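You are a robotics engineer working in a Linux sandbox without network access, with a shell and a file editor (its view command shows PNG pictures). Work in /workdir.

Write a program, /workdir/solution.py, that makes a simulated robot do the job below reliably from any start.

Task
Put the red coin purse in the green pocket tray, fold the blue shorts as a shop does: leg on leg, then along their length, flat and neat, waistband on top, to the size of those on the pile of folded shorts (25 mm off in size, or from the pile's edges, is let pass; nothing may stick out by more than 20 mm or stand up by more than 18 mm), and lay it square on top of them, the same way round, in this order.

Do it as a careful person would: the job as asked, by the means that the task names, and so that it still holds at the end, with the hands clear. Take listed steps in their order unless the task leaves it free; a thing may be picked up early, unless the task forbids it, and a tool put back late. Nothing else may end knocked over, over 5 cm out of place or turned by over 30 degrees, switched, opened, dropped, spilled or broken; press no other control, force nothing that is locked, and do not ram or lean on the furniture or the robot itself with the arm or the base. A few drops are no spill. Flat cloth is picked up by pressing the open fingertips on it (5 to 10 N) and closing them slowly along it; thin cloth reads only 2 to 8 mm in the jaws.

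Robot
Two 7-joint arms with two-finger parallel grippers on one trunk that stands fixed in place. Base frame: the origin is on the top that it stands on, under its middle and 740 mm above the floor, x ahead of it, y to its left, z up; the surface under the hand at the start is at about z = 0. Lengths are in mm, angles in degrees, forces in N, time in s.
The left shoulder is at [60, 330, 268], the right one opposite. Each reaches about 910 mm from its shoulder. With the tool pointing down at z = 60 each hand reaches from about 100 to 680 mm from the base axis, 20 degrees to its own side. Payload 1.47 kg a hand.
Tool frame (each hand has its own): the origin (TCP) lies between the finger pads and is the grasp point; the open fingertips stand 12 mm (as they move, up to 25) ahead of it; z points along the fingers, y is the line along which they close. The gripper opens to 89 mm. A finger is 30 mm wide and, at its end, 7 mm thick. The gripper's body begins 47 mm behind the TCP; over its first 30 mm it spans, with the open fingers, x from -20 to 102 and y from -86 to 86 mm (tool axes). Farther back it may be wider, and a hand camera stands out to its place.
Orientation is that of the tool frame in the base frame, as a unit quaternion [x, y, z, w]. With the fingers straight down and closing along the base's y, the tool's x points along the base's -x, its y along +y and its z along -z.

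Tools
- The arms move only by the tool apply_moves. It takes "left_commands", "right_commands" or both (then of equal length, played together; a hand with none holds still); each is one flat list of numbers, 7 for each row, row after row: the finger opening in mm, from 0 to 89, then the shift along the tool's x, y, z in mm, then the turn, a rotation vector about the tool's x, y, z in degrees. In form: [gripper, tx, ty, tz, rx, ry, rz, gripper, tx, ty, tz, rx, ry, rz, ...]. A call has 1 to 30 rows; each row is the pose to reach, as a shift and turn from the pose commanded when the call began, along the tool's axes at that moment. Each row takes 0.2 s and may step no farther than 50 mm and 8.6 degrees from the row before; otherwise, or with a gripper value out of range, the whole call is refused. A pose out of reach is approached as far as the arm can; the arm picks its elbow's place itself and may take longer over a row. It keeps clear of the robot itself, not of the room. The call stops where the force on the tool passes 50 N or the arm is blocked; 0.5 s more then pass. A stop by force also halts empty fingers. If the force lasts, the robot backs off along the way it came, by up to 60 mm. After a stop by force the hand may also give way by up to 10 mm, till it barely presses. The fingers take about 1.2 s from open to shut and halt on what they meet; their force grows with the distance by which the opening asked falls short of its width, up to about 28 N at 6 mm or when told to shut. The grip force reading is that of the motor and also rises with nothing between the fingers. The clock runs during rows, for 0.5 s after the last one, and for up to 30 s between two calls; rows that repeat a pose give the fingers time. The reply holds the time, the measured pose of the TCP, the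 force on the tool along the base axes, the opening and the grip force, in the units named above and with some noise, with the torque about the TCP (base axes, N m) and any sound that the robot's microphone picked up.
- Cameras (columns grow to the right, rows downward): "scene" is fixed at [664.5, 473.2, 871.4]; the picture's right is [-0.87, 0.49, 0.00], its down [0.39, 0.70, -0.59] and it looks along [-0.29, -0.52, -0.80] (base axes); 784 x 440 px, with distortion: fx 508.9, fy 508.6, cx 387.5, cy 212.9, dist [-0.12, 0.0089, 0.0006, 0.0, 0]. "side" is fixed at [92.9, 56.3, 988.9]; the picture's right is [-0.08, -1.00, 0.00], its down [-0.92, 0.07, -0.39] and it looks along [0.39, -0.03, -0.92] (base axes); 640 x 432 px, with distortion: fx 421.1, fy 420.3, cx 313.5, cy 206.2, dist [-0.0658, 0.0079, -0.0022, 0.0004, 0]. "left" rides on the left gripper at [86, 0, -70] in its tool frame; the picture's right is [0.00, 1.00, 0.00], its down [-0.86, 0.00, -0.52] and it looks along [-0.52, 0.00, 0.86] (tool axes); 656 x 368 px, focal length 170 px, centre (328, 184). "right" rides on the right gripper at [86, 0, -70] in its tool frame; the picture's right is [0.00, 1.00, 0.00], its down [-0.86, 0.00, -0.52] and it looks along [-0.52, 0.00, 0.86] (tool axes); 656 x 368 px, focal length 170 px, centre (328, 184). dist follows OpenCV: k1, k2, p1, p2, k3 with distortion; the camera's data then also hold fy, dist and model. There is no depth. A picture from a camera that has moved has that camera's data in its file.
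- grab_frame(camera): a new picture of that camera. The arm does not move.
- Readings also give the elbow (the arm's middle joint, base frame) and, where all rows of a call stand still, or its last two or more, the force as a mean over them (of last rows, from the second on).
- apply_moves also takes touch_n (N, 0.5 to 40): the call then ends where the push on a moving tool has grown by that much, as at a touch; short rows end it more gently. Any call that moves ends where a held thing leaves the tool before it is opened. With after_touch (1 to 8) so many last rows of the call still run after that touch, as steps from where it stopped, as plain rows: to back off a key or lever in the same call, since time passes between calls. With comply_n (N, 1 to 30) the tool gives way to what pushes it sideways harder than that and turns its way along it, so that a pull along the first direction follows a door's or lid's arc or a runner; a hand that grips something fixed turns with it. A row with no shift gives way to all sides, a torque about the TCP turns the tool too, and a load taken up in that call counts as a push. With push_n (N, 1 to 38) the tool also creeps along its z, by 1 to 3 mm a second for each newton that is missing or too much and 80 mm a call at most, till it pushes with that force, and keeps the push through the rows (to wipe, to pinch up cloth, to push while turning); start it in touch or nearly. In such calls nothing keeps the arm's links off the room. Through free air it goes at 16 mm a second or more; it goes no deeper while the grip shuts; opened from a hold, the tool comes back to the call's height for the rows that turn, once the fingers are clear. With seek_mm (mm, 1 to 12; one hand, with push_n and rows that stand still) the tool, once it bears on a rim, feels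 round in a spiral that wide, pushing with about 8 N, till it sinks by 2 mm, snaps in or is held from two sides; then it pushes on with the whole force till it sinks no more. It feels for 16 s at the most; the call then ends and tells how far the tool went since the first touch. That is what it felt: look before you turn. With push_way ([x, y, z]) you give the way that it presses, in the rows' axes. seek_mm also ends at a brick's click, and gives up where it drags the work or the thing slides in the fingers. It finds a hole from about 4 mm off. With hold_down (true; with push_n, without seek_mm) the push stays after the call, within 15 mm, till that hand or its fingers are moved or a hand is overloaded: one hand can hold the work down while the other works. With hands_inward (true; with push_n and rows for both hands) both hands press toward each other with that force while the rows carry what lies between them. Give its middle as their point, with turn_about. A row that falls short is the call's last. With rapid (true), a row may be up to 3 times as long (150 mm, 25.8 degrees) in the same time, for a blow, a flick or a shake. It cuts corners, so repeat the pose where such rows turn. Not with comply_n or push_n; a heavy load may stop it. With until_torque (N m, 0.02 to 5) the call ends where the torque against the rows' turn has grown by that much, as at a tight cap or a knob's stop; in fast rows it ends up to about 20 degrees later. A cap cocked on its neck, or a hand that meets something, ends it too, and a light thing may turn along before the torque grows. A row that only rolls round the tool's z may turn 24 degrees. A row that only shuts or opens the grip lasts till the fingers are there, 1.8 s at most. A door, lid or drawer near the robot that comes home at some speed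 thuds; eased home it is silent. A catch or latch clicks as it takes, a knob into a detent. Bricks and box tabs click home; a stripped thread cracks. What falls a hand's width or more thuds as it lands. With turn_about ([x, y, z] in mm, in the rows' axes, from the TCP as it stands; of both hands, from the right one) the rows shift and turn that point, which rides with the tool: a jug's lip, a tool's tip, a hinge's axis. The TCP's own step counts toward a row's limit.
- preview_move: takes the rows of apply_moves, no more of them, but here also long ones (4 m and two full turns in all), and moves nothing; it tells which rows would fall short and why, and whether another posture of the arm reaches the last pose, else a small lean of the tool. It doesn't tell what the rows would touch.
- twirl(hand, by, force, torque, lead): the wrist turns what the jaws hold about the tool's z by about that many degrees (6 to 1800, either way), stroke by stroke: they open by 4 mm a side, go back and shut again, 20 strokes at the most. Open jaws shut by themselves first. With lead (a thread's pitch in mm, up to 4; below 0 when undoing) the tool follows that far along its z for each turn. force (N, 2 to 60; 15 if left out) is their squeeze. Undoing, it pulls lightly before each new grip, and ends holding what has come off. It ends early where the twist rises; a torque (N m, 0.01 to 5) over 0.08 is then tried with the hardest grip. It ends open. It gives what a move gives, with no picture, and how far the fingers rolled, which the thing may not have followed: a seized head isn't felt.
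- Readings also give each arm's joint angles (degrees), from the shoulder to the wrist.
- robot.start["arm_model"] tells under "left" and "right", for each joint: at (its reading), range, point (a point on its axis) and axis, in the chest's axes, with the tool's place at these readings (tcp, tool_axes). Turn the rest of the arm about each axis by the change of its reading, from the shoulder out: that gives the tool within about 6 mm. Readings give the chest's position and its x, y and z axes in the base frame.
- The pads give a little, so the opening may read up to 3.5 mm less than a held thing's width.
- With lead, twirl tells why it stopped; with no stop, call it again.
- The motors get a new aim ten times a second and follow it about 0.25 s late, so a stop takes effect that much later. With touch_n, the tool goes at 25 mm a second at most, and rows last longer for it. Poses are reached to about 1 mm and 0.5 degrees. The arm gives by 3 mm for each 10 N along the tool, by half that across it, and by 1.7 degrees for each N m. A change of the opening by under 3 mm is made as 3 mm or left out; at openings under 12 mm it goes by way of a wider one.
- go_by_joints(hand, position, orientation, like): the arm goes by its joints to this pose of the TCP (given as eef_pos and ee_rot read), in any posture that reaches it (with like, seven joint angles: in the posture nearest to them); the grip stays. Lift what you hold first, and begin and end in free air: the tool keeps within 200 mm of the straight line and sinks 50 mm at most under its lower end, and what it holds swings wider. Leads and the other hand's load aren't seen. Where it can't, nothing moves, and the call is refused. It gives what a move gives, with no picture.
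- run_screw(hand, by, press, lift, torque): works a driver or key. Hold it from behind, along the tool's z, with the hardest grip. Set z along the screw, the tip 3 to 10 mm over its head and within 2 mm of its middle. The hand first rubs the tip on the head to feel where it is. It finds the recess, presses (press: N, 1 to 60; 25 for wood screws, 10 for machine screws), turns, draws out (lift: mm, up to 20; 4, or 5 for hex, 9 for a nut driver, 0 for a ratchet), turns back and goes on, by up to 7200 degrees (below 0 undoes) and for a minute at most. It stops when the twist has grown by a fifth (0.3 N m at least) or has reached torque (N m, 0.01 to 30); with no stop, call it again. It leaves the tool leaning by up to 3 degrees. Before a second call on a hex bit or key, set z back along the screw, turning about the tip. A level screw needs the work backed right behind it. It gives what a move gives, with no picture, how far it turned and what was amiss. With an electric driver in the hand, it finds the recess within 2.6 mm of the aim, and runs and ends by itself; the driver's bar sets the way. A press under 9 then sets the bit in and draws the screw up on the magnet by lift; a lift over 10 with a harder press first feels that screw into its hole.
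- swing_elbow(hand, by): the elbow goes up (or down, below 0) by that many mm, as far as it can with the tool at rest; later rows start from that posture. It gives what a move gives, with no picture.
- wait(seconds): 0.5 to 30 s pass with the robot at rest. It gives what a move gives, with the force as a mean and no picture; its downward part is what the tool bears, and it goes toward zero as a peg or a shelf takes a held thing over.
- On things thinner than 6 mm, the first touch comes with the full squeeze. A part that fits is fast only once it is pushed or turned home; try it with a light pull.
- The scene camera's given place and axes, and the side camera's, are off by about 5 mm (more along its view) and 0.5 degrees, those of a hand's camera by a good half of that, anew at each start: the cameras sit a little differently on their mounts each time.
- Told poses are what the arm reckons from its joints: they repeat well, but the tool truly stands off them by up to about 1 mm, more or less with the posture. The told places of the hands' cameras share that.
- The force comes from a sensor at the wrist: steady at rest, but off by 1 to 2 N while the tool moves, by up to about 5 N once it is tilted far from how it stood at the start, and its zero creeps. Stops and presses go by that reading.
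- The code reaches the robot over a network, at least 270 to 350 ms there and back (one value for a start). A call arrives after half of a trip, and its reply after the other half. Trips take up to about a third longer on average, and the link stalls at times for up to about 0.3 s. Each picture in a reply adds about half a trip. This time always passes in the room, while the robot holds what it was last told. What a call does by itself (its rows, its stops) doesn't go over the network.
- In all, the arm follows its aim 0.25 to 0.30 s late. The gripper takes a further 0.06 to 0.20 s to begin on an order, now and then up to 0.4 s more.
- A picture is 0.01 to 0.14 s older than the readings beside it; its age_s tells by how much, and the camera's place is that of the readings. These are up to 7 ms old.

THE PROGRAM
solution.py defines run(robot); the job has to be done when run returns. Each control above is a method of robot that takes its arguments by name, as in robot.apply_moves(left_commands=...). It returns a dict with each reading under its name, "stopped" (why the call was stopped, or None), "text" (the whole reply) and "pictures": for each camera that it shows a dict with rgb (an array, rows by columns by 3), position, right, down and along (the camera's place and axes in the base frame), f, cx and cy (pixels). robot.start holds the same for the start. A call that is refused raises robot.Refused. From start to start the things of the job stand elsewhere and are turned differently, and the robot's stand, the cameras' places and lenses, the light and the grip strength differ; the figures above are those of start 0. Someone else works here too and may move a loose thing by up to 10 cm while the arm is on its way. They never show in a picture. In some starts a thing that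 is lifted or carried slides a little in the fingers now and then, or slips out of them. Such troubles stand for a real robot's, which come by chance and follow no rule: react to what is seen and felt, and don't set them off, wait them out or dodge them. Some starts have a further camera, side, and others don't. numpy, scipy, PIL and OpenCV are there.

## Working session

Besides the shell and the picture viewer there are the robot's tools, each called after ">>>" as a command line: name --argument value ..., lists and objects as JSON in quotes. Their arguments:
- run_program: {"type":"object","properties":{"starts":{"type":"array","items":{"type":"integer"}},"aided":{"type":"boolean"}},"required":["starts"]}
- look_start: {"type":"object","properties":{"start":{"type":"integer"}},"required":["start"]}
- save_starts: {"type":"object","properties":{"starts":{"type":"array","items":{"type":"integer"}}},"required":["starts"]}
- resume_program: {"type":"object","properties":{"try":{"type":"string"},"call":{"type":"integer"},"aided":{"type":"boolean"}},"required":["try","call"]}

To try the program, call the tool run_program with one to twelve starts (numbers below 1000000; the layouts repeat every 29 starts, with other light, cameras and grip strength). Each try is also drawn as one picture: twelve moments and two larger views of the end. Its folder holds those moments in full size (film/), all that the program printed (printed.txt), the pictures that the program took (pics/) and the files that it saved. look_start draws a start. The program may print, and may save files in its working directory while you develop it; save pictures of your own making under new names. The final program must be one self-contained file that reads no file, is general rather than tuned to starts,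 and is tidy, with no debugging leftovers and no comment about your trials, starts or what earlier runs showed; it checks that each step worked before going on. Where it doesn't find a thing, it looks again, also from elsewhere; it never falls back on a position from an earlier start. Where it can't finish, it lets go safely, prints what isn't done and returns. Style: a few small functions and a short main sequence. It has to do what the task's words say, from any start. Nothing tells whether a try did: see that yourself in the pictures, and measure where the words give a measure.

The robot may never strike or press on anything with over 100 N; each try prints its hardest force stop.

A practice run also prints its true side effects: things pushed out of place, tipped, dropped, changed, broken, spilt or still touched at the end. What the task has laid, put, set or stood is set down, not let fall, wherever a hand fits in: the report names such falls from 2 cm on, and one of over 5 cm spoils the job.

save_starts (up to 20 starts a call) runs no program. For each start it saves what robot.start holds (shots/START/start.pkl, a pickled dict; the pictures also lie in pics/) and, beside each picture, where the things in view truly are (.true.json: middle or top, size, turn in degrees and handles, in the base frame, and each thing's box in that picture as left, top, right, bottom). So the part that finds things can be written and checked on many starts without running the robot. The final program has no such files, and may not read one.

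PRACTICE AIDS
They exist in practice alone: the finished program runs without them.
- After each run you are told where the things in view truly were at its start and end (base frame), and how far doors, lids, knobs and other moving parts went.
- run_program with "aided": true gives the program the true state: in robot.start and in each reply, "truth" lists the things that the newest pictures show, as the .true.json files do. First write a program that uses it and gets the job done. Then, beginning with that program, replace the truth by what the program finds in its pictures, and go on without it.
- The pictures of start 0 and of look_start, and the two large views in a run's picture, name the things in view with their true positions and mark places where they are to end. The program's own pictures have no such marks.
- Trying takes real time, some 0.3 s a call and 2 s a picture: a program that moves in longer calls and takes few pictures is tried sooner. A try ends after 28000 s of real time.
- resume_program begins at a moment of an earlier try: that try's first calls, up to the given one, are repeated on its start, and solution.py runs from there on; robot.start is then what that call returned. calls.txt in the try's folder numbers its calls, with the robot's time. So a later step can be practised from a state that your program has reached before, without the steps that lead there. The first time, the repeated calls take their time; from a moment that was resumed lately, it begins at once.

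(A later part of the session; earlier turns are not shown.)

```bash
cd /workdir/src; cat a_base.py b_find.py
```

```text
"""Puts the purse in the tray, folds the shorts as a shop does and lays them on the pile.

Lengths are in mm, angles in degrees and places in the base frame.
"""
from collections import namedtuple
from contextlib import suppress
from itertools import product

import cv2
import numpy as np
from scipy import ndimage, stats
from scipy.spatial.transform import Rotation

HANDS = ("left", "right")
OTHER = {"left": "right", "right": "left"}
SIDE = {"left": 1, "right": -1}
UP = np.array([0.0, 0.0, 1.0])
OPEN, SHUT = 89, 0
TIP = 24                                  # shut fingertips, ahead of the TCP
CAMERA = np.array([86.0, 0.0, -70.0])     # hand camera in the tool frame
CAMERA_LEAN = 31                          # angle between its view and the fingers

Pose = namedtuple("Pose", "at rot grip", defaults=(None, None, None))   # None: as before
Blob = namedtuple("Blob", "at size yaw outline whole")                  # yaw of the long side


class Trouble(Exception):
    """A step did not work."""


# ---------------------------------------------------------------- geometry

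def vec(*xyz):
    return np.array(xyz, float)


def norm(v):
    return np.linalg.norm(v, axis=-1)


def flat(v):
    return v * [1, 1, 0]


def toward(yaw):
    return vec(np.cos(np.radians(yaw)), np.sin(np.radians(yaw)), 0)


def heading(v):
    return float(np.degrees(np.arctan2(v[1], v[0])))


def wrap(angle, period=360):
    return (angle + period / 2) % period - period / 2


def spin(axis, angle):
    return Rotation.from_rotvec(np.asarray(axis, float) * angle, degrees=True)


def tool(yaw, tilt=0, roll=0):
    """Fingers leaning from straight down toward yaw; unrolled, the camera is ahead of them."""
    return spin(UP, yaw) * spin([0, 1, 0], -tilt) * spin([1, 0, 0], 180) * spin(UP, roll)


# ---------------------------------------------------------------- motion

class Arm:
    """Kinematics of one arm, for choosing poses and postures that it can reach."""

    def __init__(self, start, hand):
        model = {key: np.array(value) for key, value in start["arm_model"][hand].items()}
        self.zero, self.axes, self.tool_axes = model["at"], model["axis"], model["tool_axes"].T
        self.low, self.high = model["range"].T
        self.points = model["point"] + start["chest position"]
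        self.tcp = model["tcp"] + start["chest position"]
        self.shoulder, self.side = self.points[0], SIDE[hand]

    def forward(self, angles):
        rot, shift = np.tile(np.eye(3), (len(angles), 1, 1)), np.zeros((len(angles), 3))
        joints, axes = [], []
        for point, axis, turn in zip(self.points, self.axes, (angles - self.zero).T):
            joints.append(rot @ point + shift)
            axes.append(rot @ axis)
            rot = rot @ Rotation.from_rotvec(np.outer(turn, axis), degrees=True).as_matrix()
            shift = joints[-1] - rot @ point
        return rot @ self.tcp + shift, rot @ self.tool_axes, np.stack(joints, 1), np.stack(axes, 1)

    def solve(self, angles, at, rot):
        """Joint angles near the given ones for each pose, and how badly each one fits."""
        ease = vec(1, 1, 0.5, 1, 1, 1, 2)
        for _ in range(35):
            tcp, now, joints, axes = self.forward(angles)
            twist = Rotation.from_matrix(rot @ now.transpose(0, 2, 1)).as_rotvec()
            error = np.hstack([(at - tcp) / 300, twist])
            jac = np.dstack([np.cross(axes, tcp[:, None] - joints) / 300, axes]) * ease[:, None]
            pull = np.linalg.solve(jac.transpose(0, 2, 1) @ jac + 3e-3 * np.eye(6), error[..., None])
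            step = ease * (jac @ pull)[..., 0]
            step /= np.maximum(1, 2.5 * np.abs(step).max(1, keepdims=True))
            angles = np.clip(angles + np.degrees(step), self.low, self.high)
        return angles, 5000 * np.maximum(norm(error) - 0.005, 0) + self.strain(angles, at, rot, joints)

    def strain(self, angles, at, rot, joints):
        """A cost that grows near joint limits, the table, the arms' feet and the trunk."""
        elbow, wrist = joints[:, 3], joints[:, 5]
        parts = np.stack([elbow, (elbow + wrist) / 2, wrist, joints[:, 6],
                          at + rot @ vec(0, 0, -130), at + rot @ vec(50, 0, -90)], 1)
        cost = 2 * np.maximum(80 - parts[..., 2], 0).max(1)
        for foot, top, room in ((self.shoulder, 280, 150), (self.shoulder * [1, -1, 1], 600, 180),
                                (vec(0, 0, 0), 1000, 140)):
            gap = np.hypot(norm(flat(parts - foot)), np.maximum(parts[..., 2] - top, 0))
            cost += np.maximum(room - gap, 0).max(1)
        slack = np.minimum(angles - self.low, self.high - angles)
        cost += np.maximum(vec(15, 35, 15, 8, 25, 15, 20) - slack, 0).sum(1)
        cost += np.clip(25 - angles[:, 5], 0, 40)     # a straight or back-bent wrist
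        return cost + 0.05 * np.abs(angles[:, 2] + 15 * self.side) + 0.02 * np.abs(angles[:, 4])

    def rate(self, ways):
        """For lists of poses, all equally long: the cost of each and its best first posture."""
        seeds = []
        for way in ways:
            bearing = self.axes[0, 2] * heading(way[0].at - way[0].rot.apply([0, 0, 250]) - self.shoulder)
            seeds += [[bearing - 0.6 * upper, -30, upper, 120, fore, 60, 0]
                      for upper in (-45, 0, 45) for fore in (-90, 0, 90)]
        angles, worst, first = np.array(seeds), 0, None
        for poses in zip(*ways):
            angles, cost = self.solve(angles, np.repeat([p.at for p in poses], 9, 0),
                                      np.repeat([p.rot.as_matrix() for p in poses], 9, 0))
            worst, first = np.maximum(worst, cost), angles if first is None else first
        best = worst.reshape(-1, 9).argmin(1) + 9 * np.arange(len(ways))
        return worst[best], first[best]


def between(a, b, share):
    turn = Rotation.from_rotvec((a.rot.inv() * b.rot).as_rotvec() * share)
    return Pose(a.at + share * (b.at - a.at), a.rot * turn, a.grip + share * (b.grip - a.grip))


def smoothed(path, rows):
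    """The path as a running mean, which keeps hanging cloth from swinging."""
    padded = path[:1] * (rows - 1) + path + path[-1:] * (rows - 1)
    spans = [padded[i:i + rows] for i in range(len(path) + rows - 1)]
    return [Pose(np.mean([p.at for p in span], 0), Rotation.concatenate([p.rot for p in span]).mean(),
                 span[-1].grip) for span in spans]


class Rig:
    """The robot, moved by poses in the base frame."""

    def __init__(self, robot):
        self.robot, self.state = robot, robot.start
        self.arms = {hand: Arm(robot.start, hand) for hand in HANDS}
        self.grips = dict.fromkeys(HANDS, OPEN)
        self.casts = {hand: View(robot.start["pictures"][hand]).colour_cast() for hand in HANDS}

    def pose(self, hand):
        return Pose(vec(*self.state[hand + "_eef_pos"]), Rotation.from_quat(self.state[hand + "_ee_rot"]),
                    self.grips[hand])

    def fingertips(self, hand):
        return self.pose(hand).at + self.pose(hand).rot.apply(TIP * UP)

    def opening(self, hand):
        return self.state[hand + "_opening"]

    def distance(self, hand, place):
        return norm(flat(place - self.arms[hand].shoulder))

    def bearing(self, hand, place):
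        return heading(place - self.arms[hand].shoulder)

    def view(self, camera, picture):
        return View(picture, self.casts[camera], self.opening(camera)) if camera in HANDS else View(picture)

    def picture(self, camera):
        return self.view(camera, self.robot.grab_frame(camera=camera)["pictures"][camera])

    def wait(self, seconds):
        self.state = self.robot.wait(seconds=seconds)

    def raise_elbows(self):
        for hand in HANDS:
            try:
                self.state = self.robot.swing_elbow(hand=hand, by=200)
            except self.robot.Refused:
                continue

    def rows(self, hand, poses):
        here = self.pose(hand)
        rows = [[np.clip(here.grip if p.grip is None else p.grip, SHUT, OPEN), *here.rot.inv().apply(p.at - here.at),
                 *(here.rot.inv() * p.rot).as_rotvec(degrees=True)] for p in poses]
        return {hand + "_commands": np.round(rows, 3).ravel().tolist()}

    def reaches(self, hand, poses):
        return f"{hand} hand would fall short" not in self.robot.preview_move(**self.rows(hand, poses))["text"]

    def paths(self, stages, step):
        """Rows for each hand, such that the hands reach each stage together."""
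        paths = {hand: [self.pose(hand)] for hand in stages[0]}
        for stage in stages:
            legs = [(path, path[-1], Pose(*(old if new is None else new for old, new in zip(path[-1], stage[hand]))))
                    for hand, path in paths.items()]
            rows = 1 + int(max(max(norm(b.at - a.at) / step, np.degrees((a.rot.inv() * b.rot).magnitude()) / 8)
                               for _, a, b in legs))
            for path, a, b in legs:
                path += [between(a, b, (row + 1) / rows) for row in range(rows)]
        return paths

    def move_both(self, stages, step=45, calm=1, slack=20, **feel):
        """Goes through stages, each with a pose for each hand; tells whether a touch ended the move."""
        paths = {hand: smoothed(path, calm)[1:] for hand, path in self.paths(stages, step).items()}
        while any(paths.values()):
            commands, aims = {}, {}
            for hand, path in paths.items():
                part, paths[hand] = path[:30], path[30:]
                commands.update(self.rows(hand, part))
                aims[hand], self.grips[hand] = part[-1].at, part[-1].grip
            self.state = self.robot.apply_moves(**commands, **feel)
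            stop = self.state["stopped"]
            if stop and "touch_n" in feel and "force" in stop:
                return True
            if stop or ("push_n" not in feel and max(norm(self.pose(h).at - aims[h]) for h in aims) > slack):
                raise Trouble(stop or "a hand could not reach its place")
        return False

    def move(self, hand, *poses, **how):
        return self.move_both([{hand: pose} for pose in poses], **how)

    def travel(self, hand, ways, costs=0, detour=True):
        """Goes by the joints to the start of the easiest of these ways, and returns that way."""
        strain, postures = self.arms[hand].rate(ways)
        for i in [i for i in np.argsort(strain + costs) if strain[i] < 70][:9]:
            first, *rest = ways[i]
            try:
                self.state = self.robot.go_by_joints(hand=hand, position=first.at.tolist(),
                                                     orientation=first.rot.as_quat().tolist(),
                                                     like=postures[i].tolist())
            except self.robot.Refused:
                continue
            if norm(self.pose(hand).at - first.at) < 10 and (not rest or self.reaches(hand, rest)):
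                return ways[i]
        if not detour:
            raise Trouble(f"the {hand} arm found no way")
        self.park(hand)
        return self.travel(hand, ways, costs, False)

    def around(self, hand, bearing, distance, height):
        return flat(self.arms[hand].shoulder) + distance * toward(bearing) + height * UP

    def park(self, hand, yaw=10):
        at = self.around(hand, yaw * SIDE[hand], 330, 430)
        if norm(self.pose(hand).at - at) > 20:
            self.travel(hand, [[Pose(at, tool(yaw * SIDE[hand], tilt))] for tilt in (35, 20)], [0, 20], False)

    def look(self, hand, place, height):
        """A picture from the hand's camera, taken as squarely above the place as it can be."""
        ways, costs, bearing = [], [], self.bearing(hand, place)
        for turn in (0, -45, 45, -90, 90):
            for back in (-80, 0, 80, 180):
                rot = tool(bearing + turn, CAMERA_LEAN - 8 + np.degrees(np.arctan2(back, height)))
                ways.append([Pose(place - back * toward(bearing + turn) + height * UP - rot.apply(CAMERA), rot)])
                costs.append(abs(turn) / 15 + abs(back) / 8)
        self.travel(hand, ways, costs)
        return self.picture(hand)


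# ---------------------------------------------------------------- seeing

class View:
    """A picture with its camera's data. Colours are logarithms of red and blue over green."""

    def __init__(self, picture, cast=(0, 0), opening=None):
        self.rgb, self.at = picture["rgb"], vec(*picture["position"])
        self.axes = np.array([picture[name] for name in ("right", "down", "along")], float)
        self.focal = vec(picture["f"], picture.get("fy", picture["f"]))
        self.centre = vec(picture["cx"], picture["cy"])
        self.bend = (0, 0) if picture.get("dist") is None else picture["dist"][:2]
        red, self.light, blue = cv2.split(np.log(cv2.GaussianBlur(self.rgb.astype(np.float32), (0, 0), 0.8) + 6))
        self.red, self.blue = red - self.light - cast[0], blue - self.light - cast[1]
        self.sight = np.ones_like(red)
        if opening is not None:
            self.hide_gripper(opening / 2)

    def colour_cast(self):
        """How far the gripper's white housing, at the foot of the picture, is off its usual warm tint."""
        tint = vec(*(np.median(layer[-22:, 200:-200]) for layer in (self.red, self.blue)))
        return (tint - np.clip(tint, [0.1, -0.22], [0.22, -0.05])).tolist()

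    def hide_gripper(self, gap):
        tip, rot = TIP - 11 * (2 * gap / OPEN) ** 2, spin([0, 1, 0], CAMERA_LEAN)
        finger = [(x, y, z) for x in (-17, 17) for y, z in ((gap - 1, tip), (gap + 9, tip), (gap + 18, -22),
                                                            (gap + 26, -45), (gap - 3, -45))]
        for side in (-1, 1):
            up, right, along = rot.apply(np.multiply(finger, [1, side, 1]) - CAMERA).T
            shadow = self.centre + self.focal * np.column_stack([right, -up]) / along[:, None]
            cv2.fillConvexPoly(self.sight, cv2.convexHull(shadow.astype(np.int32)), 0)
        self.sight[int(0.88 * len(self.sight)):] = 0

    def pixels(self, points):
        seen = (points - self.at) @ self.axes.T
        xy = seen[..., :2] / np.maximum(seen[..., 2:], 1e-3)
        square = np.minimum((xy ** 2).sum(-1, keepdims=True), 1.6)
        return self.centre + self.focal * xy * (1 + square * (self.bend[0] + square * self.bend[1]))

    def sample(self, layer, points, outside=-1):
        where = np.clip(self.pixels(points), -9, 9999).astype(np.float32)
        return cv2.remap(layer, where, None, cv2.INTER_LINEAR, borderValue=outside)

    def match(self, colour):
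        """Above zero where the picture shows this colour: one of three by name, or a beige by its warmth."""
        if colour == "red":
            return np.minimum(self.red + self.blue - 0.28, self.red - 0.35)
        if colour == "green":
            return np.minimum(-0.25 - self.red - self.blue, -self.red)
        if colour == "blue":
            return np.minimum(self.blue - 0.06, 0.1 - self.red)
        return np.minimum(0.13 - np.abs(self.red - self.blue - colour), self.light - 4.3)

    def like(self, place):
        """Above zero where the picture shows the colour that it has at this place."""
        red, blue = (layer - np.median(self.sample(layer, grid(place, 80, 4))) for layer in (self.red, self.blue))
        return 0.05 - cv2.GaussianBlur(np.hypot(red, 0.7 * blue), (0, 0), 0.8)

    def shows(self, match, points):
        return (self.sample(match, points) > 0) & (self.sample(self.sight, points) > 0.5)

    def covers(self, points, margin=4):
        inner = ndimage.minimum_filter(self.sight, 2 * margin + 1, mode="constant")
        return self.sample(inner, np.reshape(points, (1, -1, 3))).min() > 0.5


def grid(middle, reach, cell, first=(1, 0, 0), second=(0, 1, 0)):
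    """Points of a square patch of a plane, rows along the first axis."""
    steps = np.arange(-reach, reach + cell / 2, cell)
    return middle + steps[:, None, None] * vec(*first) + steps[None, :, None] * vec(*second)


def outlines(mask, points, bridge=3):
    """Outlines of the patches in a mask over a grid, as points in space, largest first."""
    mask = cv2.morphologyEx(mask.astype(np.uint8), cv2.MORPH_CLOSE,
                            cv2.getStructuringElement(cv2.MORPH_ELLIPSE, (bridge, bridge)))
    found = cv2.findContours(mask, cv2.RETR_EXTERNAL, cv2.CHAIN_APPROX_NONE)[0]
    return [points[c[:, 0, 1], c[:, 0, 0]] for c in sorted(found, key=cv2.contourArea, reverse=True) if len(c) > 12]


def blobs(view, match, points):
    """Patches of one colour on a level grid, each with its smallest rectangle."""
    cell, found = norm(points[0, 1] - points[0, 0]), []
    for outline in outlines(view.shows(match, points), points, 2 * int(6 / cell) + 1):
        (x, y), size, yaw = cv2.minAreaRect(outline[:, :2].astype(np.float32))
        if min(size) > 20:
            found.append(Blob(vec(x, y, outline[0, 2]), vec(max(size), min(size)), yaw + 90 * (size[0] < size[1]),
                              outline, view.covers(outline)))
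    return found


Thing = namedtuple("Thing", "name colours height least most")   # bounds of length and width
PURSE = Thing("purse", ("red",), 17, (60, 32), (125, 85))
TRAY = Thing("tray", ("green",), 19, (110, 80), (200, 160))
HEAP = Thing("shorts", ("blue",), 30, (150, 100), (800, 700))
PILE = Thing("pile", (0.34, 0.26, 0.42, 0.5, 0.18), 38, (240, 200), (420, 380))


def sightings(view, thing, match, points):
    return [b for b in blobs(view, match, points) if (b.size > thing.least).all() and (b.size < thing.most).all()]


def locate(views, thing):
    """The rough place on which most views agree, or None."""
    table, best, place = grid(vec(350, 0, thing.height), 900, 4), 0.5, None
    for view, colour in product(views, thing.colours):
        for blob in sightings(view, thing, view.match(colour), table):
            patch = grid(blob.at, blob.size[1] / 4, 4)
            votes = sum(((v.sample(v.sight, patch) > 0.5) * ((v.sample(v.match(colour), patch) > 0) - 0.3)).mean()
                        for v in views) + 0.2 * blob.whole
            if votes > best and blob.at[0] > -50:
                best, place = votes, blob.at
    return place


def search(rig, thing):
    """Looks over the table from the parked hands, turning them further each time."""
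    for yaw in (10, 45, -15):
        for hand in HANDS:
            rig.park(hand, yaw)
        place = locate([rig.picture(camera) for camera in rig.robot.start["pictures"]], thing)
        if place is not None:
            return place
    raise Trouble(f"the {thing.name} could not be found")


def measure(view, thing, near):
    """The thing as this view shows it near the given place, or None."""
    near = flat(near) + thing.height * UP
    match = view.like(near) if thing is PILE else view.match(thing.colours[0])
    return min(sightings(view, thing, match, grid(near, 300, 1)), key=lambda blob: norm(blob.at - near), default=None)


def inspect(rig, hand, thing, near, height):
    """Measures the thing from right above it; returns the measure and the view."""
    for _ in range(4):
        view = rig.look(hand, near, height)
        blob = measure(view, thing, near)
        if blob and blob.whole and norm(flat(blob.at - near)) < 0.25 * height:
            return blob, view
        near, height = blob.at if blob else search(rig, thing), height + 30
    raise Trouble(f"the {thing.name} could not be measured")


def edge(points):
    """Middle, direction and waviness of the line through these points."""
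    middle = points.mean(0)
    _, spread, axes = np.linalg.svd(points - middle, full_matrices=False)
    return middle, axes[0] * np.sign(axes[0] @ (points[-1] - points[0])), spread[1] / np.sqrt(len(points))


class Pile:
    """The pile's own frame: from its middle, x points away from the waistband, y to the left and z up from its top."""

    def __init__(self, blob):
        def hollow(yaw):      # the waist is narrower than the legs, which leaves one corner empty
            off = spin(UP, -yaw).apply(blob.outline - blob.at)
            return norm(off - [off[:, 0].min(), off[:, 1].max(), 0]).min()

        self.at, self.yaw = blob.at, max(wrap(blob.yaw + np.arange(0, 360, 90)), key=hollow)
        x, y, _ = self.local(blob.outline).T
        far, right = (x > 90) & (np.abs(y) < 100), (y < -90) & (np.abs(x) < 110)
        self.yaw += np.degrees(stats.theilslopes(y[right], x[right])[0] - stats.theilslopes(x[far], y[far])[0]) / 2
        off = self.local(blob.outline)
        self.at, self.size = self.place(*(off.max(0) + off.min(0)) / 2), np.ptp(off, axis=0)

    def place(self, x, y, z):
        return self.at + spin(UP, self.yaw).apply([x, y, z])

    def local(self, points):
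        return spin(UP, -self.yaw).apply(points - self.at)


# ---------------------------------------------------------------- purse

def grip_ways(rig, hand, purse, tray):
    """Ways over purse and tray that close across the purse and lay it along the tray."""
    ways, costs = [], []
    for yaw, end, lean in product(purse.yaw + vec(0, 180), tray.yaw + np.arange(0, 360, 90), (0, 10, 20, -12)):
        if abs(wrap(end - yaw)) < 100:
            rot = spin(toward(rig.bearing(hand, purse.at) + 90), lean) * tool(yaw)
            ways.append([Pose(flat(at) + height * UP, turned) for at, turned in
                         ((purse.at, rot), (tray.at, spin(UP, end - yaw) * rot)) for height in (130, 26 + abs(lean) / 3)])
            costs.append(abs(wrap(end - yaw)) / 30 + abs(wrap(end - tray.yaw, 180)) / 15 + 2 * abs(lean))
    return ways, costs


def pick_purse(rig, hand, purse, tray):
    """Takes the purse, following it if it has moved; returns the way on to the tray."""
    for _ in range(3):
        way = rig.travel(hand, *grip_ways(rig, hand, purse, tray))
        seen = measure(rig.picture(hand), PURSE, purse.at)
        if seen and seen.whole and norm(seen.at - purse.at) < 28 and abs(wrap(seen.yaw - purse.yaw, 180)) < 12:
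            grip_at = way[1].at + 0.8 * (seen.at - purse.at)
            rig.move(hand, Pose(grip_at + 25 * UP, grip=82))
            if not rig.move(hand, Pose(grip_at), step=5, touch_n=6) or rig.pose(hand).at[2] < grip_at[2] + 5:
                rig.move(hand, Pose(grip=SHUT))
                if 0.7 * purse.size[1] < rig.opening(hand) < 1.2 * purse.size[1]:
                    return way
            rig.move(hand, Pose(grip=OPEN), way[0])
        purse = inspect(rig, hand, PURSE, seen.at if seen else purse.at, 260)[0]
    raise Trouble("the purse could not be taken")


def lies_in(blob, tray, slack=0):
    off = spin(UP, -tray.yaw).apply(blob.outline - tray.at)
    return (np.abs(off[:, :2]) < tray.size / 2 + slack).all()


def carry_purse(rig, hand, tray, rot, pile_at):
    """Carries the purse low and round the pile to the tray; if the tray has moved, it goes back to where it lay."""
    lifted = Pose(rig.pose(hand).at + 40 * UP, rig.pose(hand).rot, SHUT)
    way = [between(lifted, Pose(flat(tray.at) + lifted.at * UP, rot, SHUT), share) for share in np.linspace(0, 1, 6)]
    for i in range(1, 5):
        out = flat(way[i].at - pile_at)
        way[i] = way[i]._replace(at=way[i].at + out * max(290 / norm(out) - 1, 0))
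    rig.move(hand, lifted, step=15)
    blocked = rig.move(hand, *way[1:], step=20, touch_n=8)
    view = rig.picture(hand)
    seen = blobs(view, view.match("green"), grid(tray.at, 130, 1))
    if blocked or not seen or not lies_in(seen[0], tray, 16):
        passed = np.argmin([norm(pose.at - rig.pose(hand).at) for pose in way])
        rig.move(hand, *way[max(passed - 1, 0)::-1], step=20)


def stow_purse(rig, purse_at, tray_at, pile_at):
    """Puts the purse in the tray and looks that it lies there; returns the tray."""
    hand = min(HANDS, key=lambda h: sum(abs(rig.distance(h, at) - 430) ** 3 for at in (purse_at, tray_at)))
    rig.park(OTHER[hand])
    for _ in range(6):
        tray, view = inspect(rig, hand, TRAY, tray_at, 280)
        purse, tray_at = measure(view, PURSE, tray.at), tray.at
        if purse and lies_in(purse, tray):
            return tray
        try:
            purse = inspect(rig, hand, PURSE, purse.at if purse else purse_at, 260)[0]
            carry_purse(rig, hand, tray, pick_purse(rig, hand, purse, tray)[2].rot, pile_at)
        except Trouble as trouble:
            print("Trying the purse again:", trouble)
        set_down(rig, hand)
    raise Trouble("the purse does not lie in the tray")


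def set_down(rig, hand):
    """Lowers what the hand holds till it touches, lets go and rises."""
    def at_height(height, grip=None):
        return Pose(flat(rig.pose(hand).at) + height * UP, grip=grip)

    rig.wait(0.5)
    if rig.grips[hand] == SHUT and rig.opening(hand) > 1.5:
        rig.move(hand, at_height(20), step=4, touch_n=3)
    rig.move(hand, Pose(grip=min(OPEN, rig.opening(hand) + 16)))
    rig.move(hand, at_height(110), at_height(170, OPEN))
```

```bash
cd /workdir/src; cat c_corner.py d_hang.py e_band.py
```

```text
# ---------------------------------------------------------------- finding the waist

Corner = namedtuple("Corner", "at before after flaw")   # its two edges as unit vectors


def meeting(lines):
    """The point nearest to lines given as point and direction, and its distance from each."""
    across = [np.eye(3) - np.outer(way, way) / (way @ way) for _, way in lines]
    at = np.linalg.lstsq(sum(across), sum(m @ p for m, (p, _) in zip(across, lines)), rcond=None)[0]
    return at, np.array([norm(m @ (at - p)) for m, (p, _) in zip(across, lines)])


def corners(outline, arm):
    """Corners that jut from an outline; flaw is least for sharp square ones with straight edges."""
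    outline = ndimage.gaussian_filter1d(outline, 1.5, axis=0, mode="wrap")
    run = np.cumsum(norm(outline - np.roll(outline, 1, 0)))
    line = np.stack([np.interp(np.arange(run[-1]), run, c, period=run[-1]) for c in outline.T], 1)
    inside = np.cross(line - line[0], np.roll(line, -1, 0) - line[0]).sum(0)
    into, out = line - np.roll(line, arm // 2, 0), np.roll(line, -(arm // 2), 0) - line
    bend = np.degrees(np.arctan2(np.cross(into, out) @ inside / (norm(inside) + 1e-9), (into * out).sum(1)))
    found = []
    for i in np.flatnonzero((bend > 35) & (bend == ndimage.maximum_filter1d(bend, arm, mode="wrap"))):
        a, b = (edge(line[(i + way * np.arange(4, arm)) % len(line)]) for way in (-1, 1))
        blunt = norm(meeting([a[:2], b[:2]])[0] - line[i])
        angle = np.degrees(np.arccos(np.clip(a[1] @ b[1], -1, 1)))
        found.append(Corner(line[i], a[1], b[1], blunt + 2 * (a[2] + b[2]) + abs(angle - 92) / 8))
    return sorted(found, key=lambda corner: corner.flaw)


def cloth_outline(view, points):
    """The outline of the shorts on a grid, in a list that is empty if they don't show."""
    return outlines(view.shows(view.match("blue"), points), points)[:1]


def lying_corners(view, near):
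    return [corner for outline in cloth_outline(view, grid(flat(near) + 10 * UP, 400, 1))
            for corner in corners(outline, 28) if view.covers(corner.at, 7)]


def free_run(view, corner, along, across):
    """How far the edge 'along' of a lying corner runs before other cloth crosses it."""
    beside = corner + np.arange(120)[:, None, None] * along - np.arange(6, 14)[:, None] * across
    return np.append((view.sample(view.match("blue"), beside) > 0).mean(1) > 0.5, True).argmax()


def pinch_pose(place, rot, gap):
    """The pose in which the lowest part of the fingertips meets this place."""
    return Pose(place - rot.apply([-15 * np.clip(5 * rot.apply([1, 0, 0])[2], -1, 1), 0, TIP]), rot, gap)


def pinch(rig, hand):
    """Presses the open fingertips on the cloth just below them and closes them along it."""
    rig.move(hand, Pose(rig.pose(hand).at - 30 * UP), step=5, touch_n=4)
    rig.move(hand, Pose(), Pose(grip=rig.grips[hand] / 2), Pose(grip=SHUT), push_n=7)


def holds(rig, hand, layers=1):
    return rig.grips[hand] == SHUT and rig.opening(hand) > 0.3 + 1.1 * layers


def stroke_ways(corner, seam, band, trial):
    """Ways on which one fingertip strokes inward over a corner, so that its side seam rolls out to the edge."""
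    inward = np.cross(seam, UP) * np.sign(np.cross(seam, UP) @ band)
    ways, costs = [], []
    for turn, tilt in product((0, 22, -22, 40, -40), (44, 30, 15, 0, -15, -28, -42)[trial:]):
        rot = tool(heading(seam) + turn, tilt, 180 * (tilt < 0))
        finger = rot.apply([0, 0.5, 0]) * np.sign(rot.apply([0, 1, 0]) @ inward)
        ways.append([pinch_pose(flat(corner) + 11 * seam + reach * inward - gap * finger + height * UP, rot, gap)
                     for reach, height, gap in ((20, 110, 16), (-14, 50, 16), (-14, 14, 16), (10, 13, 40), (46, 10, 44))])
        costs.append(abs(turn) / 2 + (44 - tilt) / 3)
    return ways, costs


def pick_corner(rig, hand, corner, ways, costs):
    """Pinches up a waist corner by its side seam, if it still lies there."""
    rig.move(hand, Pose(grip=16))
    above, near, *stroke = rig.travel(hand, ways, costs)
    rig.move(hand, Pose(grip=80))
    if not any(norm(c.at - corner) < 15 for c in lying_corners(rig.picture(hand), corner)):
        return False
    rig.move(hand, Pose(grip=above.grip))
    rig.move(hand, near, Pose(), slack=40)
    rig.move(hand, stroke[0], Pose(), *stroke[1:], step=5)
    pinch(rig, hand)
    rig.move(hand, Pose(stroke[-1].at + 50 * UP), Pose(), calm=3)
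    if not holds(rig, hand):
        rig.move(hand, Pose(stroke[1].at), Pose(grip=40), Pose(), Pose(above.at), Pose(grip=OPEN), step=20)
    return holds(rig, hand)


def lift_shorts(rig, heap_at):
    """Takes the shorts from their heap by a waist corner; returns the hand and which way round it holds them."""
    hand = min(HANDS, key=lambda h: rig.distance(h, heap_at) + 100 * SIDE[h])
    rig.park(OTHER[hand])
    for trial in range(4):
        heap, view = inspect(rig, hand, HEAP, heap_at, 380)
        heap_at, rough = heap.at, lying_corners(view, heap.at)[0]
        view = rig.look(hand, rough.at, 270)
        corner = min(lying_corners(view, rough.at), key=lambda c: c.flaw + norm(c.at - rough.at) / 20)
        band, seam = min((corner.before, corner.after), (corner.after, corner.before),
                         key=lambda edges: free_run(view, corner.at, *edges))
        ways, costs = stroke_ways(corner.at, seam, band, trial)
        try:
            if norm(corner.at - rough.at) < 25 and pick_corner(rig, hand, corner.at, ways, costs):
                return hand, np.sign(rig.pose(hand).rot.apply([1, 0, 0]) @ seam)
        except Trouble as trouble:
            print("Trying the corner again:", trouble)
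            set_down(rig, hand)
    raise Trouble("no corner of the shorts could be taken")


# ---------------------------------------------------------------- hanging cloth

WAIST = 374                # from fingertips at one end of the waistband to its other end
DROP = 360                 # how far down that end hangs


def hang_pose(hand, sense, turn=0):
    """Holds the shorts up in front, turned so far from where the waistband juts toward the other arm."""
    side = SIDE[hand]
    yaw = np.clip(0.8 * turn, -38, 50)
    return Pose(vec(480 - max(yaw, 0) / 2, 85 * side, 725), tool(yaw - 28 * side, 55, yaw - turn - 90 * side * sense))


def hang(rig, hand, sense):
    """Lifts the shorts clear of the table, then turns them and brings them to the front."""
    here, side = rig.pose(hand), SIDE[hand]
    bearing, distance = rig.bearing(hand, here.at), max(330, rig.distance(hand, here.at))
    roll = np.clip(wrap(bearing - heading(here.rot.apply([0, 1, 0])) - 90), -150, 150)
    rig.move(hand, Pose(rig.around(hand, bearing, min(distance, 560), 450)), calm=4)
    tops = [[Pose(rig.around(hand, bearing, min(distance, 460) + out, height), tool(bearing, 55, roll))]
            for out, height in ((0, 725), (-30, 700), (20, 660), (-30, 600))]
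    top = rig.travel(hand, tops, [0, 5, 10, 15], False)[0].at
    steps = np.linspace([*top[:2], 725, bearing, roll], [*hang_pose(hand, sense).at, -28 * side, -90 * side * sense], 6)
    rig.move(hand, *[Pose(step[:3], tool(step[3], 55, step[4])) for step in steps], calm=16)


def band_evidence(view, top, tips):
    """For each place, how well the line from the top down to it follows the waistband's light edges."""
    def along(layer, points, blur):
        return cv2.GaussianBlur(np.mean([view.sample(layer, p, 0) for p in points], 0), (0, 0), blur)

    blue = cv2.GaussianBlur(view.match("blue"), (0, 0), 1.2) > 0
    ridge = view.light - np.maximum(np.roll(view.light, 3, 1), np.roll(view.light, -3, 1))
    ridge, air = np.clip(ridge - 0.05, 0, 0.25) * blue * view.sight, ~blue * view.sight * (view.light > 3.4)
    line = np.linspace(top + 0.72 * (tips - top), top + 0.97 * (tips - top), 12)
    beyond = [top + 1.05 * (tips - top), line[-3] + 22 * flat(tips - top) / (norm(flat(tips - top))[..., None] + 1)]
    return np.sqrt(0.002 + along(ridge, line, 4)) - 0.15 * along(air, line, 2) + 0.04 * along(air, beyond, 3)


def side_view(hand, place, aside):
    """A pose from which the hand's camera sees the place at this angle off straight ahead."""
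    rot = tool(-SIDE[hand] * (20 + 0.6 * aside), 88)
    return Pose(place - 275 * toward(-SIDE[hand] * aside) + 100 * UP - rot.apply(CAMERA), rot, OPEN)


def find_tip(rig, hand):
    """The likeliest place of the hanging waistband's free end, seen from several sides, and its evidence."""
    top, asides, evidence = rig.fingertips(OTHER[hand]), range(138, 60, -18), 0
    off = grid(vec(0, 0, 0), 150, 2)
    tips = top + off - np.sqrt(WAIST ** 2 - norm(off) ** 2)[..., None] * UP
    for aside in asides if -SIDE[hand] * heading(top - rig.pose(hand).at) > 100 else reversed(asides):
        rig.move(hand, side_view(hand, top - DROP * UP, aside))
        evidence += band_evidence(rig.picture(hand), top, tips) / len(asides)
    facing = np.degrees(np.arctan2(SIDE[hand] * off[..., 1], -off[..., 0]))
    evidence *= (np.abs(norm(off) - 98) < 48) & (np.abs(facing - 78) < 58)
    return tips.reshape(-1, 3)[evidence.argmax()], evidence.max()


def turn_hanging(rig, hand, sense, turn, goal):
    """Turns the hanging shorts as near to the goal as the wrist allows; returns their new turn."""
    way = -SIDE[hand] * sense
    goal = way * np.clip(way * goal, -70, 130)
    if abs(goal - turn) > 1:
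        rig.move(hand, *[hang_pose(hand, sense, t) for t in np.linspace(turn, goal, 4)[1:]], calm=16)
    return goal


def present_tip(rig, hand, sense, turn, likely):
    """Turns the hanging shorts till this hand can meet the waistband's free end head on."""
    holder, side, goal = OTHER[hand], SIDE[hand], likely
    for trial, (enough, further) in enumerate(zip((0.145, 0.125, 0.125, 0.125, 0.1, 0.1), (60, 120, -55, 0, 60, 0))):
        turn, goal = turn_hanging(rig, holder, sense, turn, goal), likely + further
        rig.wait(5)
        tip, evidence = find_tip(rig, hand)
        yaw = heading(rig.fingertips(holder) - tip)
        log("EST",turn,yaw,float(evidence*1000),spin(UP,-yaw).apply(cloth()[2]-tip)) #dev
        if evidence > enough:
            if 35 < -side * yaw < 88 + 15 * trial:
                return tip, yaw, turn
            goal = turn + 1.3 * wrap(-65 * side - yaw)
    raise Trouble("the waistband's free end was not seen")


def take_free_corner(rig, hand, sense):
    """Takes the other end of the waistband of the shorts that hang by one corner, and no other cloth with it."""
    turn = 0
    for depth in (6, -4, 12):
        tip, yaw, turn = present_tip(rig, hand, sense, turn, turn or 30 - 30 * SIDE[hand] * sense)
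        before = Pose(tip - 80 * toward(yaw) + 16 * UP, tool(yaw, 65), 76)
        rig.move(hand, Pose(tip - 140 * toward((yaw + heading(tip - rig.pose(hand).at)) / 2)), before)
        rig.move(hand, Pose(before.at + (80 + depth) * toward(yaw)), step=30)
        rig.move(hand, Pose(grip=SHUT))
        rel(rig,'GRIP',hand,2) #dev
        if holds(rig, hand) and rig.opening(hand) < 5.5:
            turn_hanging(rig, OTHER[hand], sense, turn, np.clip(turn, -70, 70))
            return
        rig.move(hand, Pose(grip=76))
        rig.move(hand, before)
    raise Trouble("the second corner of the waistband could not be taken")


# ---------------------------------------------------------------- leg on leg

SPOT = vec(238, 4, 0)      # bare table between the arms
INSET = 40                 # from the waistband's edge to the right hand's pinch
SPAN = 168                 # along the waistband, from its middle to a hand at its end


def lay_band(rig, yaw, rolls):
    """Lays the shorts down, hems first, so that the stretched waistband comes to lie on the free spot."""
    def spread(ahead, height, lean, half=SPAN):
        return {hand: Pose(SPOT + spin(UP, yaw).apply([ahead, half * side, height]),
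                           tool(yaw + (lean - 110) * side, lean, rolls[hand])) for hand, side in SIDE.items()}

    rig.move_both([spread(240, 580, 45, 155), spread(310, 540, 50, 160)], step=35, calm=6)
    rig.move_both([spread(250, 330, 30), spread(40, 60, 0), spread(0, 34, 0)], step=30, calm=3)
    rig.move_both([dict.fromkeys(HANDS, Pose(grip=40)), spread(3, 40, 0, 186), spread(8, 130, 0, 186)])


def smooth_out(rig, yaw, tray):
    """Strokes one leg outward, away from the tray: a ruck next to the centre seam would skew the fold."""
    def beside(hand, ahead, out, height):
        return Pose(SPOT + spin(UP, yaw).apply([ahead, out * SIDE[hand], height]))

    hand = "left" if norm(beside("left", 140, 170, 0).at - tray.at) > 125 else "right"
    rig.move(hand, beside(hand, 140, 170, 130), beside(hand, 140, 170, 85))
    if rig.move(hand, beside(hand, 140, 170, 20), step=5, touch_n=2):
        rig.move(hand, beside(hand, 110, 250, rig.pose(hand).at[2]), step=15)
    rig.move(hand, Pose(flat(rig.pose(hand).at) + 150 * UP))


def band_middle(view, yaw):
    """Where the centre seam meets the edge of the lying waistband, and the heading of the legs."""
    for outline in cloth_outline(view, grid(SPOT + 6 * UP, 330, 1)):
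        off = spin(UP, -yaw).apply(outline - SPOT)
        near = outline[(off[:, 0] < 60) & (np.abs(off[:, 1]) < 100)]
        if len(near) > 150:
            middle, along, _ = edge(near)
            along *= np.sign(along[1])
            inward = np.cross(along, UP)
            rim = outline[(outline - middle) @ inward < 40]
            middle = flat(rim[np.abs(rim @ along - ((rim @ along).max() + (rim @ along).min()) / 2).argmin()])
            light = view.sample(view.light, grid(middle + 85 * inward + 8 * UP, 35, 1, inward, along))[10:60]
            groove = np.clip(np.minimum(light[:, :-10], light[:, 10:]) - light[:, 5:-5], 0, 0.12)
            seam = ndimage.gaussian_filter1d(groove.mean(0), 3)
            log('SEAM',float(seam.max()*100),seam.argmax()-30,np.ptp(rim @ along)) #dev
            if np.ptp(rim @ along) > 2 * SPAN:
                return middle + (seam.argmax() - 30) * along, heading(inward)
    raise Trouble("the waistband does not lie straight")


def take_middle(rig, yaw):
    """Pinches the middle of the lying waistband, which folds leg on leg when it is lifted."""
    rig.move_both([{"right": Pose(SPOT + vec(-10, 25, 180), tool(yaw - 5, 8), 60),
                    "left": Pose(vec(400, 250, 260), tool(-40, 30), OPEN)}])
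    middle, yaw = band_middle(rig.picture("right"), yaw)
    log('BAND',middle,yaw,spin(UP,-yaw).apply(cloth()[2:]-middle)) #dev
    pose = pinch_pose(middle + INSET * toward(yaw) + 14 * UP, tool(yaw + 1), 86)
    rig.move("right", pose._replace(at=pose.at + 40 * UP), pose)
    pic(rig,'pin','right') #dev
    pinch(rig, "right")
    if not holds(rig, "right", 3):
        raise Trouble("the middle of the waistband could not be taken")


def join_ends(rig):
    """Hangs the shorts by the waistband's middle and runs the left hand down both its halves to their ends."""
    def fork(back, below, grip=None):
        return Pose(top.at + top.rot.apply([-back, 0, below]), tool(-95, 54), grip)

    top = Pose(vec(430, -60, 610), tool(-95, -22))
    rig.travel("left", [[fork(back, 60), fork(140, 110), fork(40, SPAN)] for back in (220, 180)])
    rig.move("right", Pose(SPOT + vec(60, -15, 170)), Pose(vec(380, -20, 400), tool(-30)), top, calm=6)
    rig.move("left", fork(140, 110, OPEN))
    rig.wait(3)
    pic(rig,'tent','left'); log('TENT',top.rot.inv().apply(cloth()[2:]-top.at),rig.opening('right')) #dev
    rig.move("left", fork(39, 110), fork(39, 110, 18), Pose())
    rig.move("left", fork(42, SPAN - 4), Pose(grip=SHUT), step=10)
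    if not (holds(rig, "left", 3) and holds(rig, "right", 3)):
        raise Trouble("the ends of the waistband could not be joined")
```

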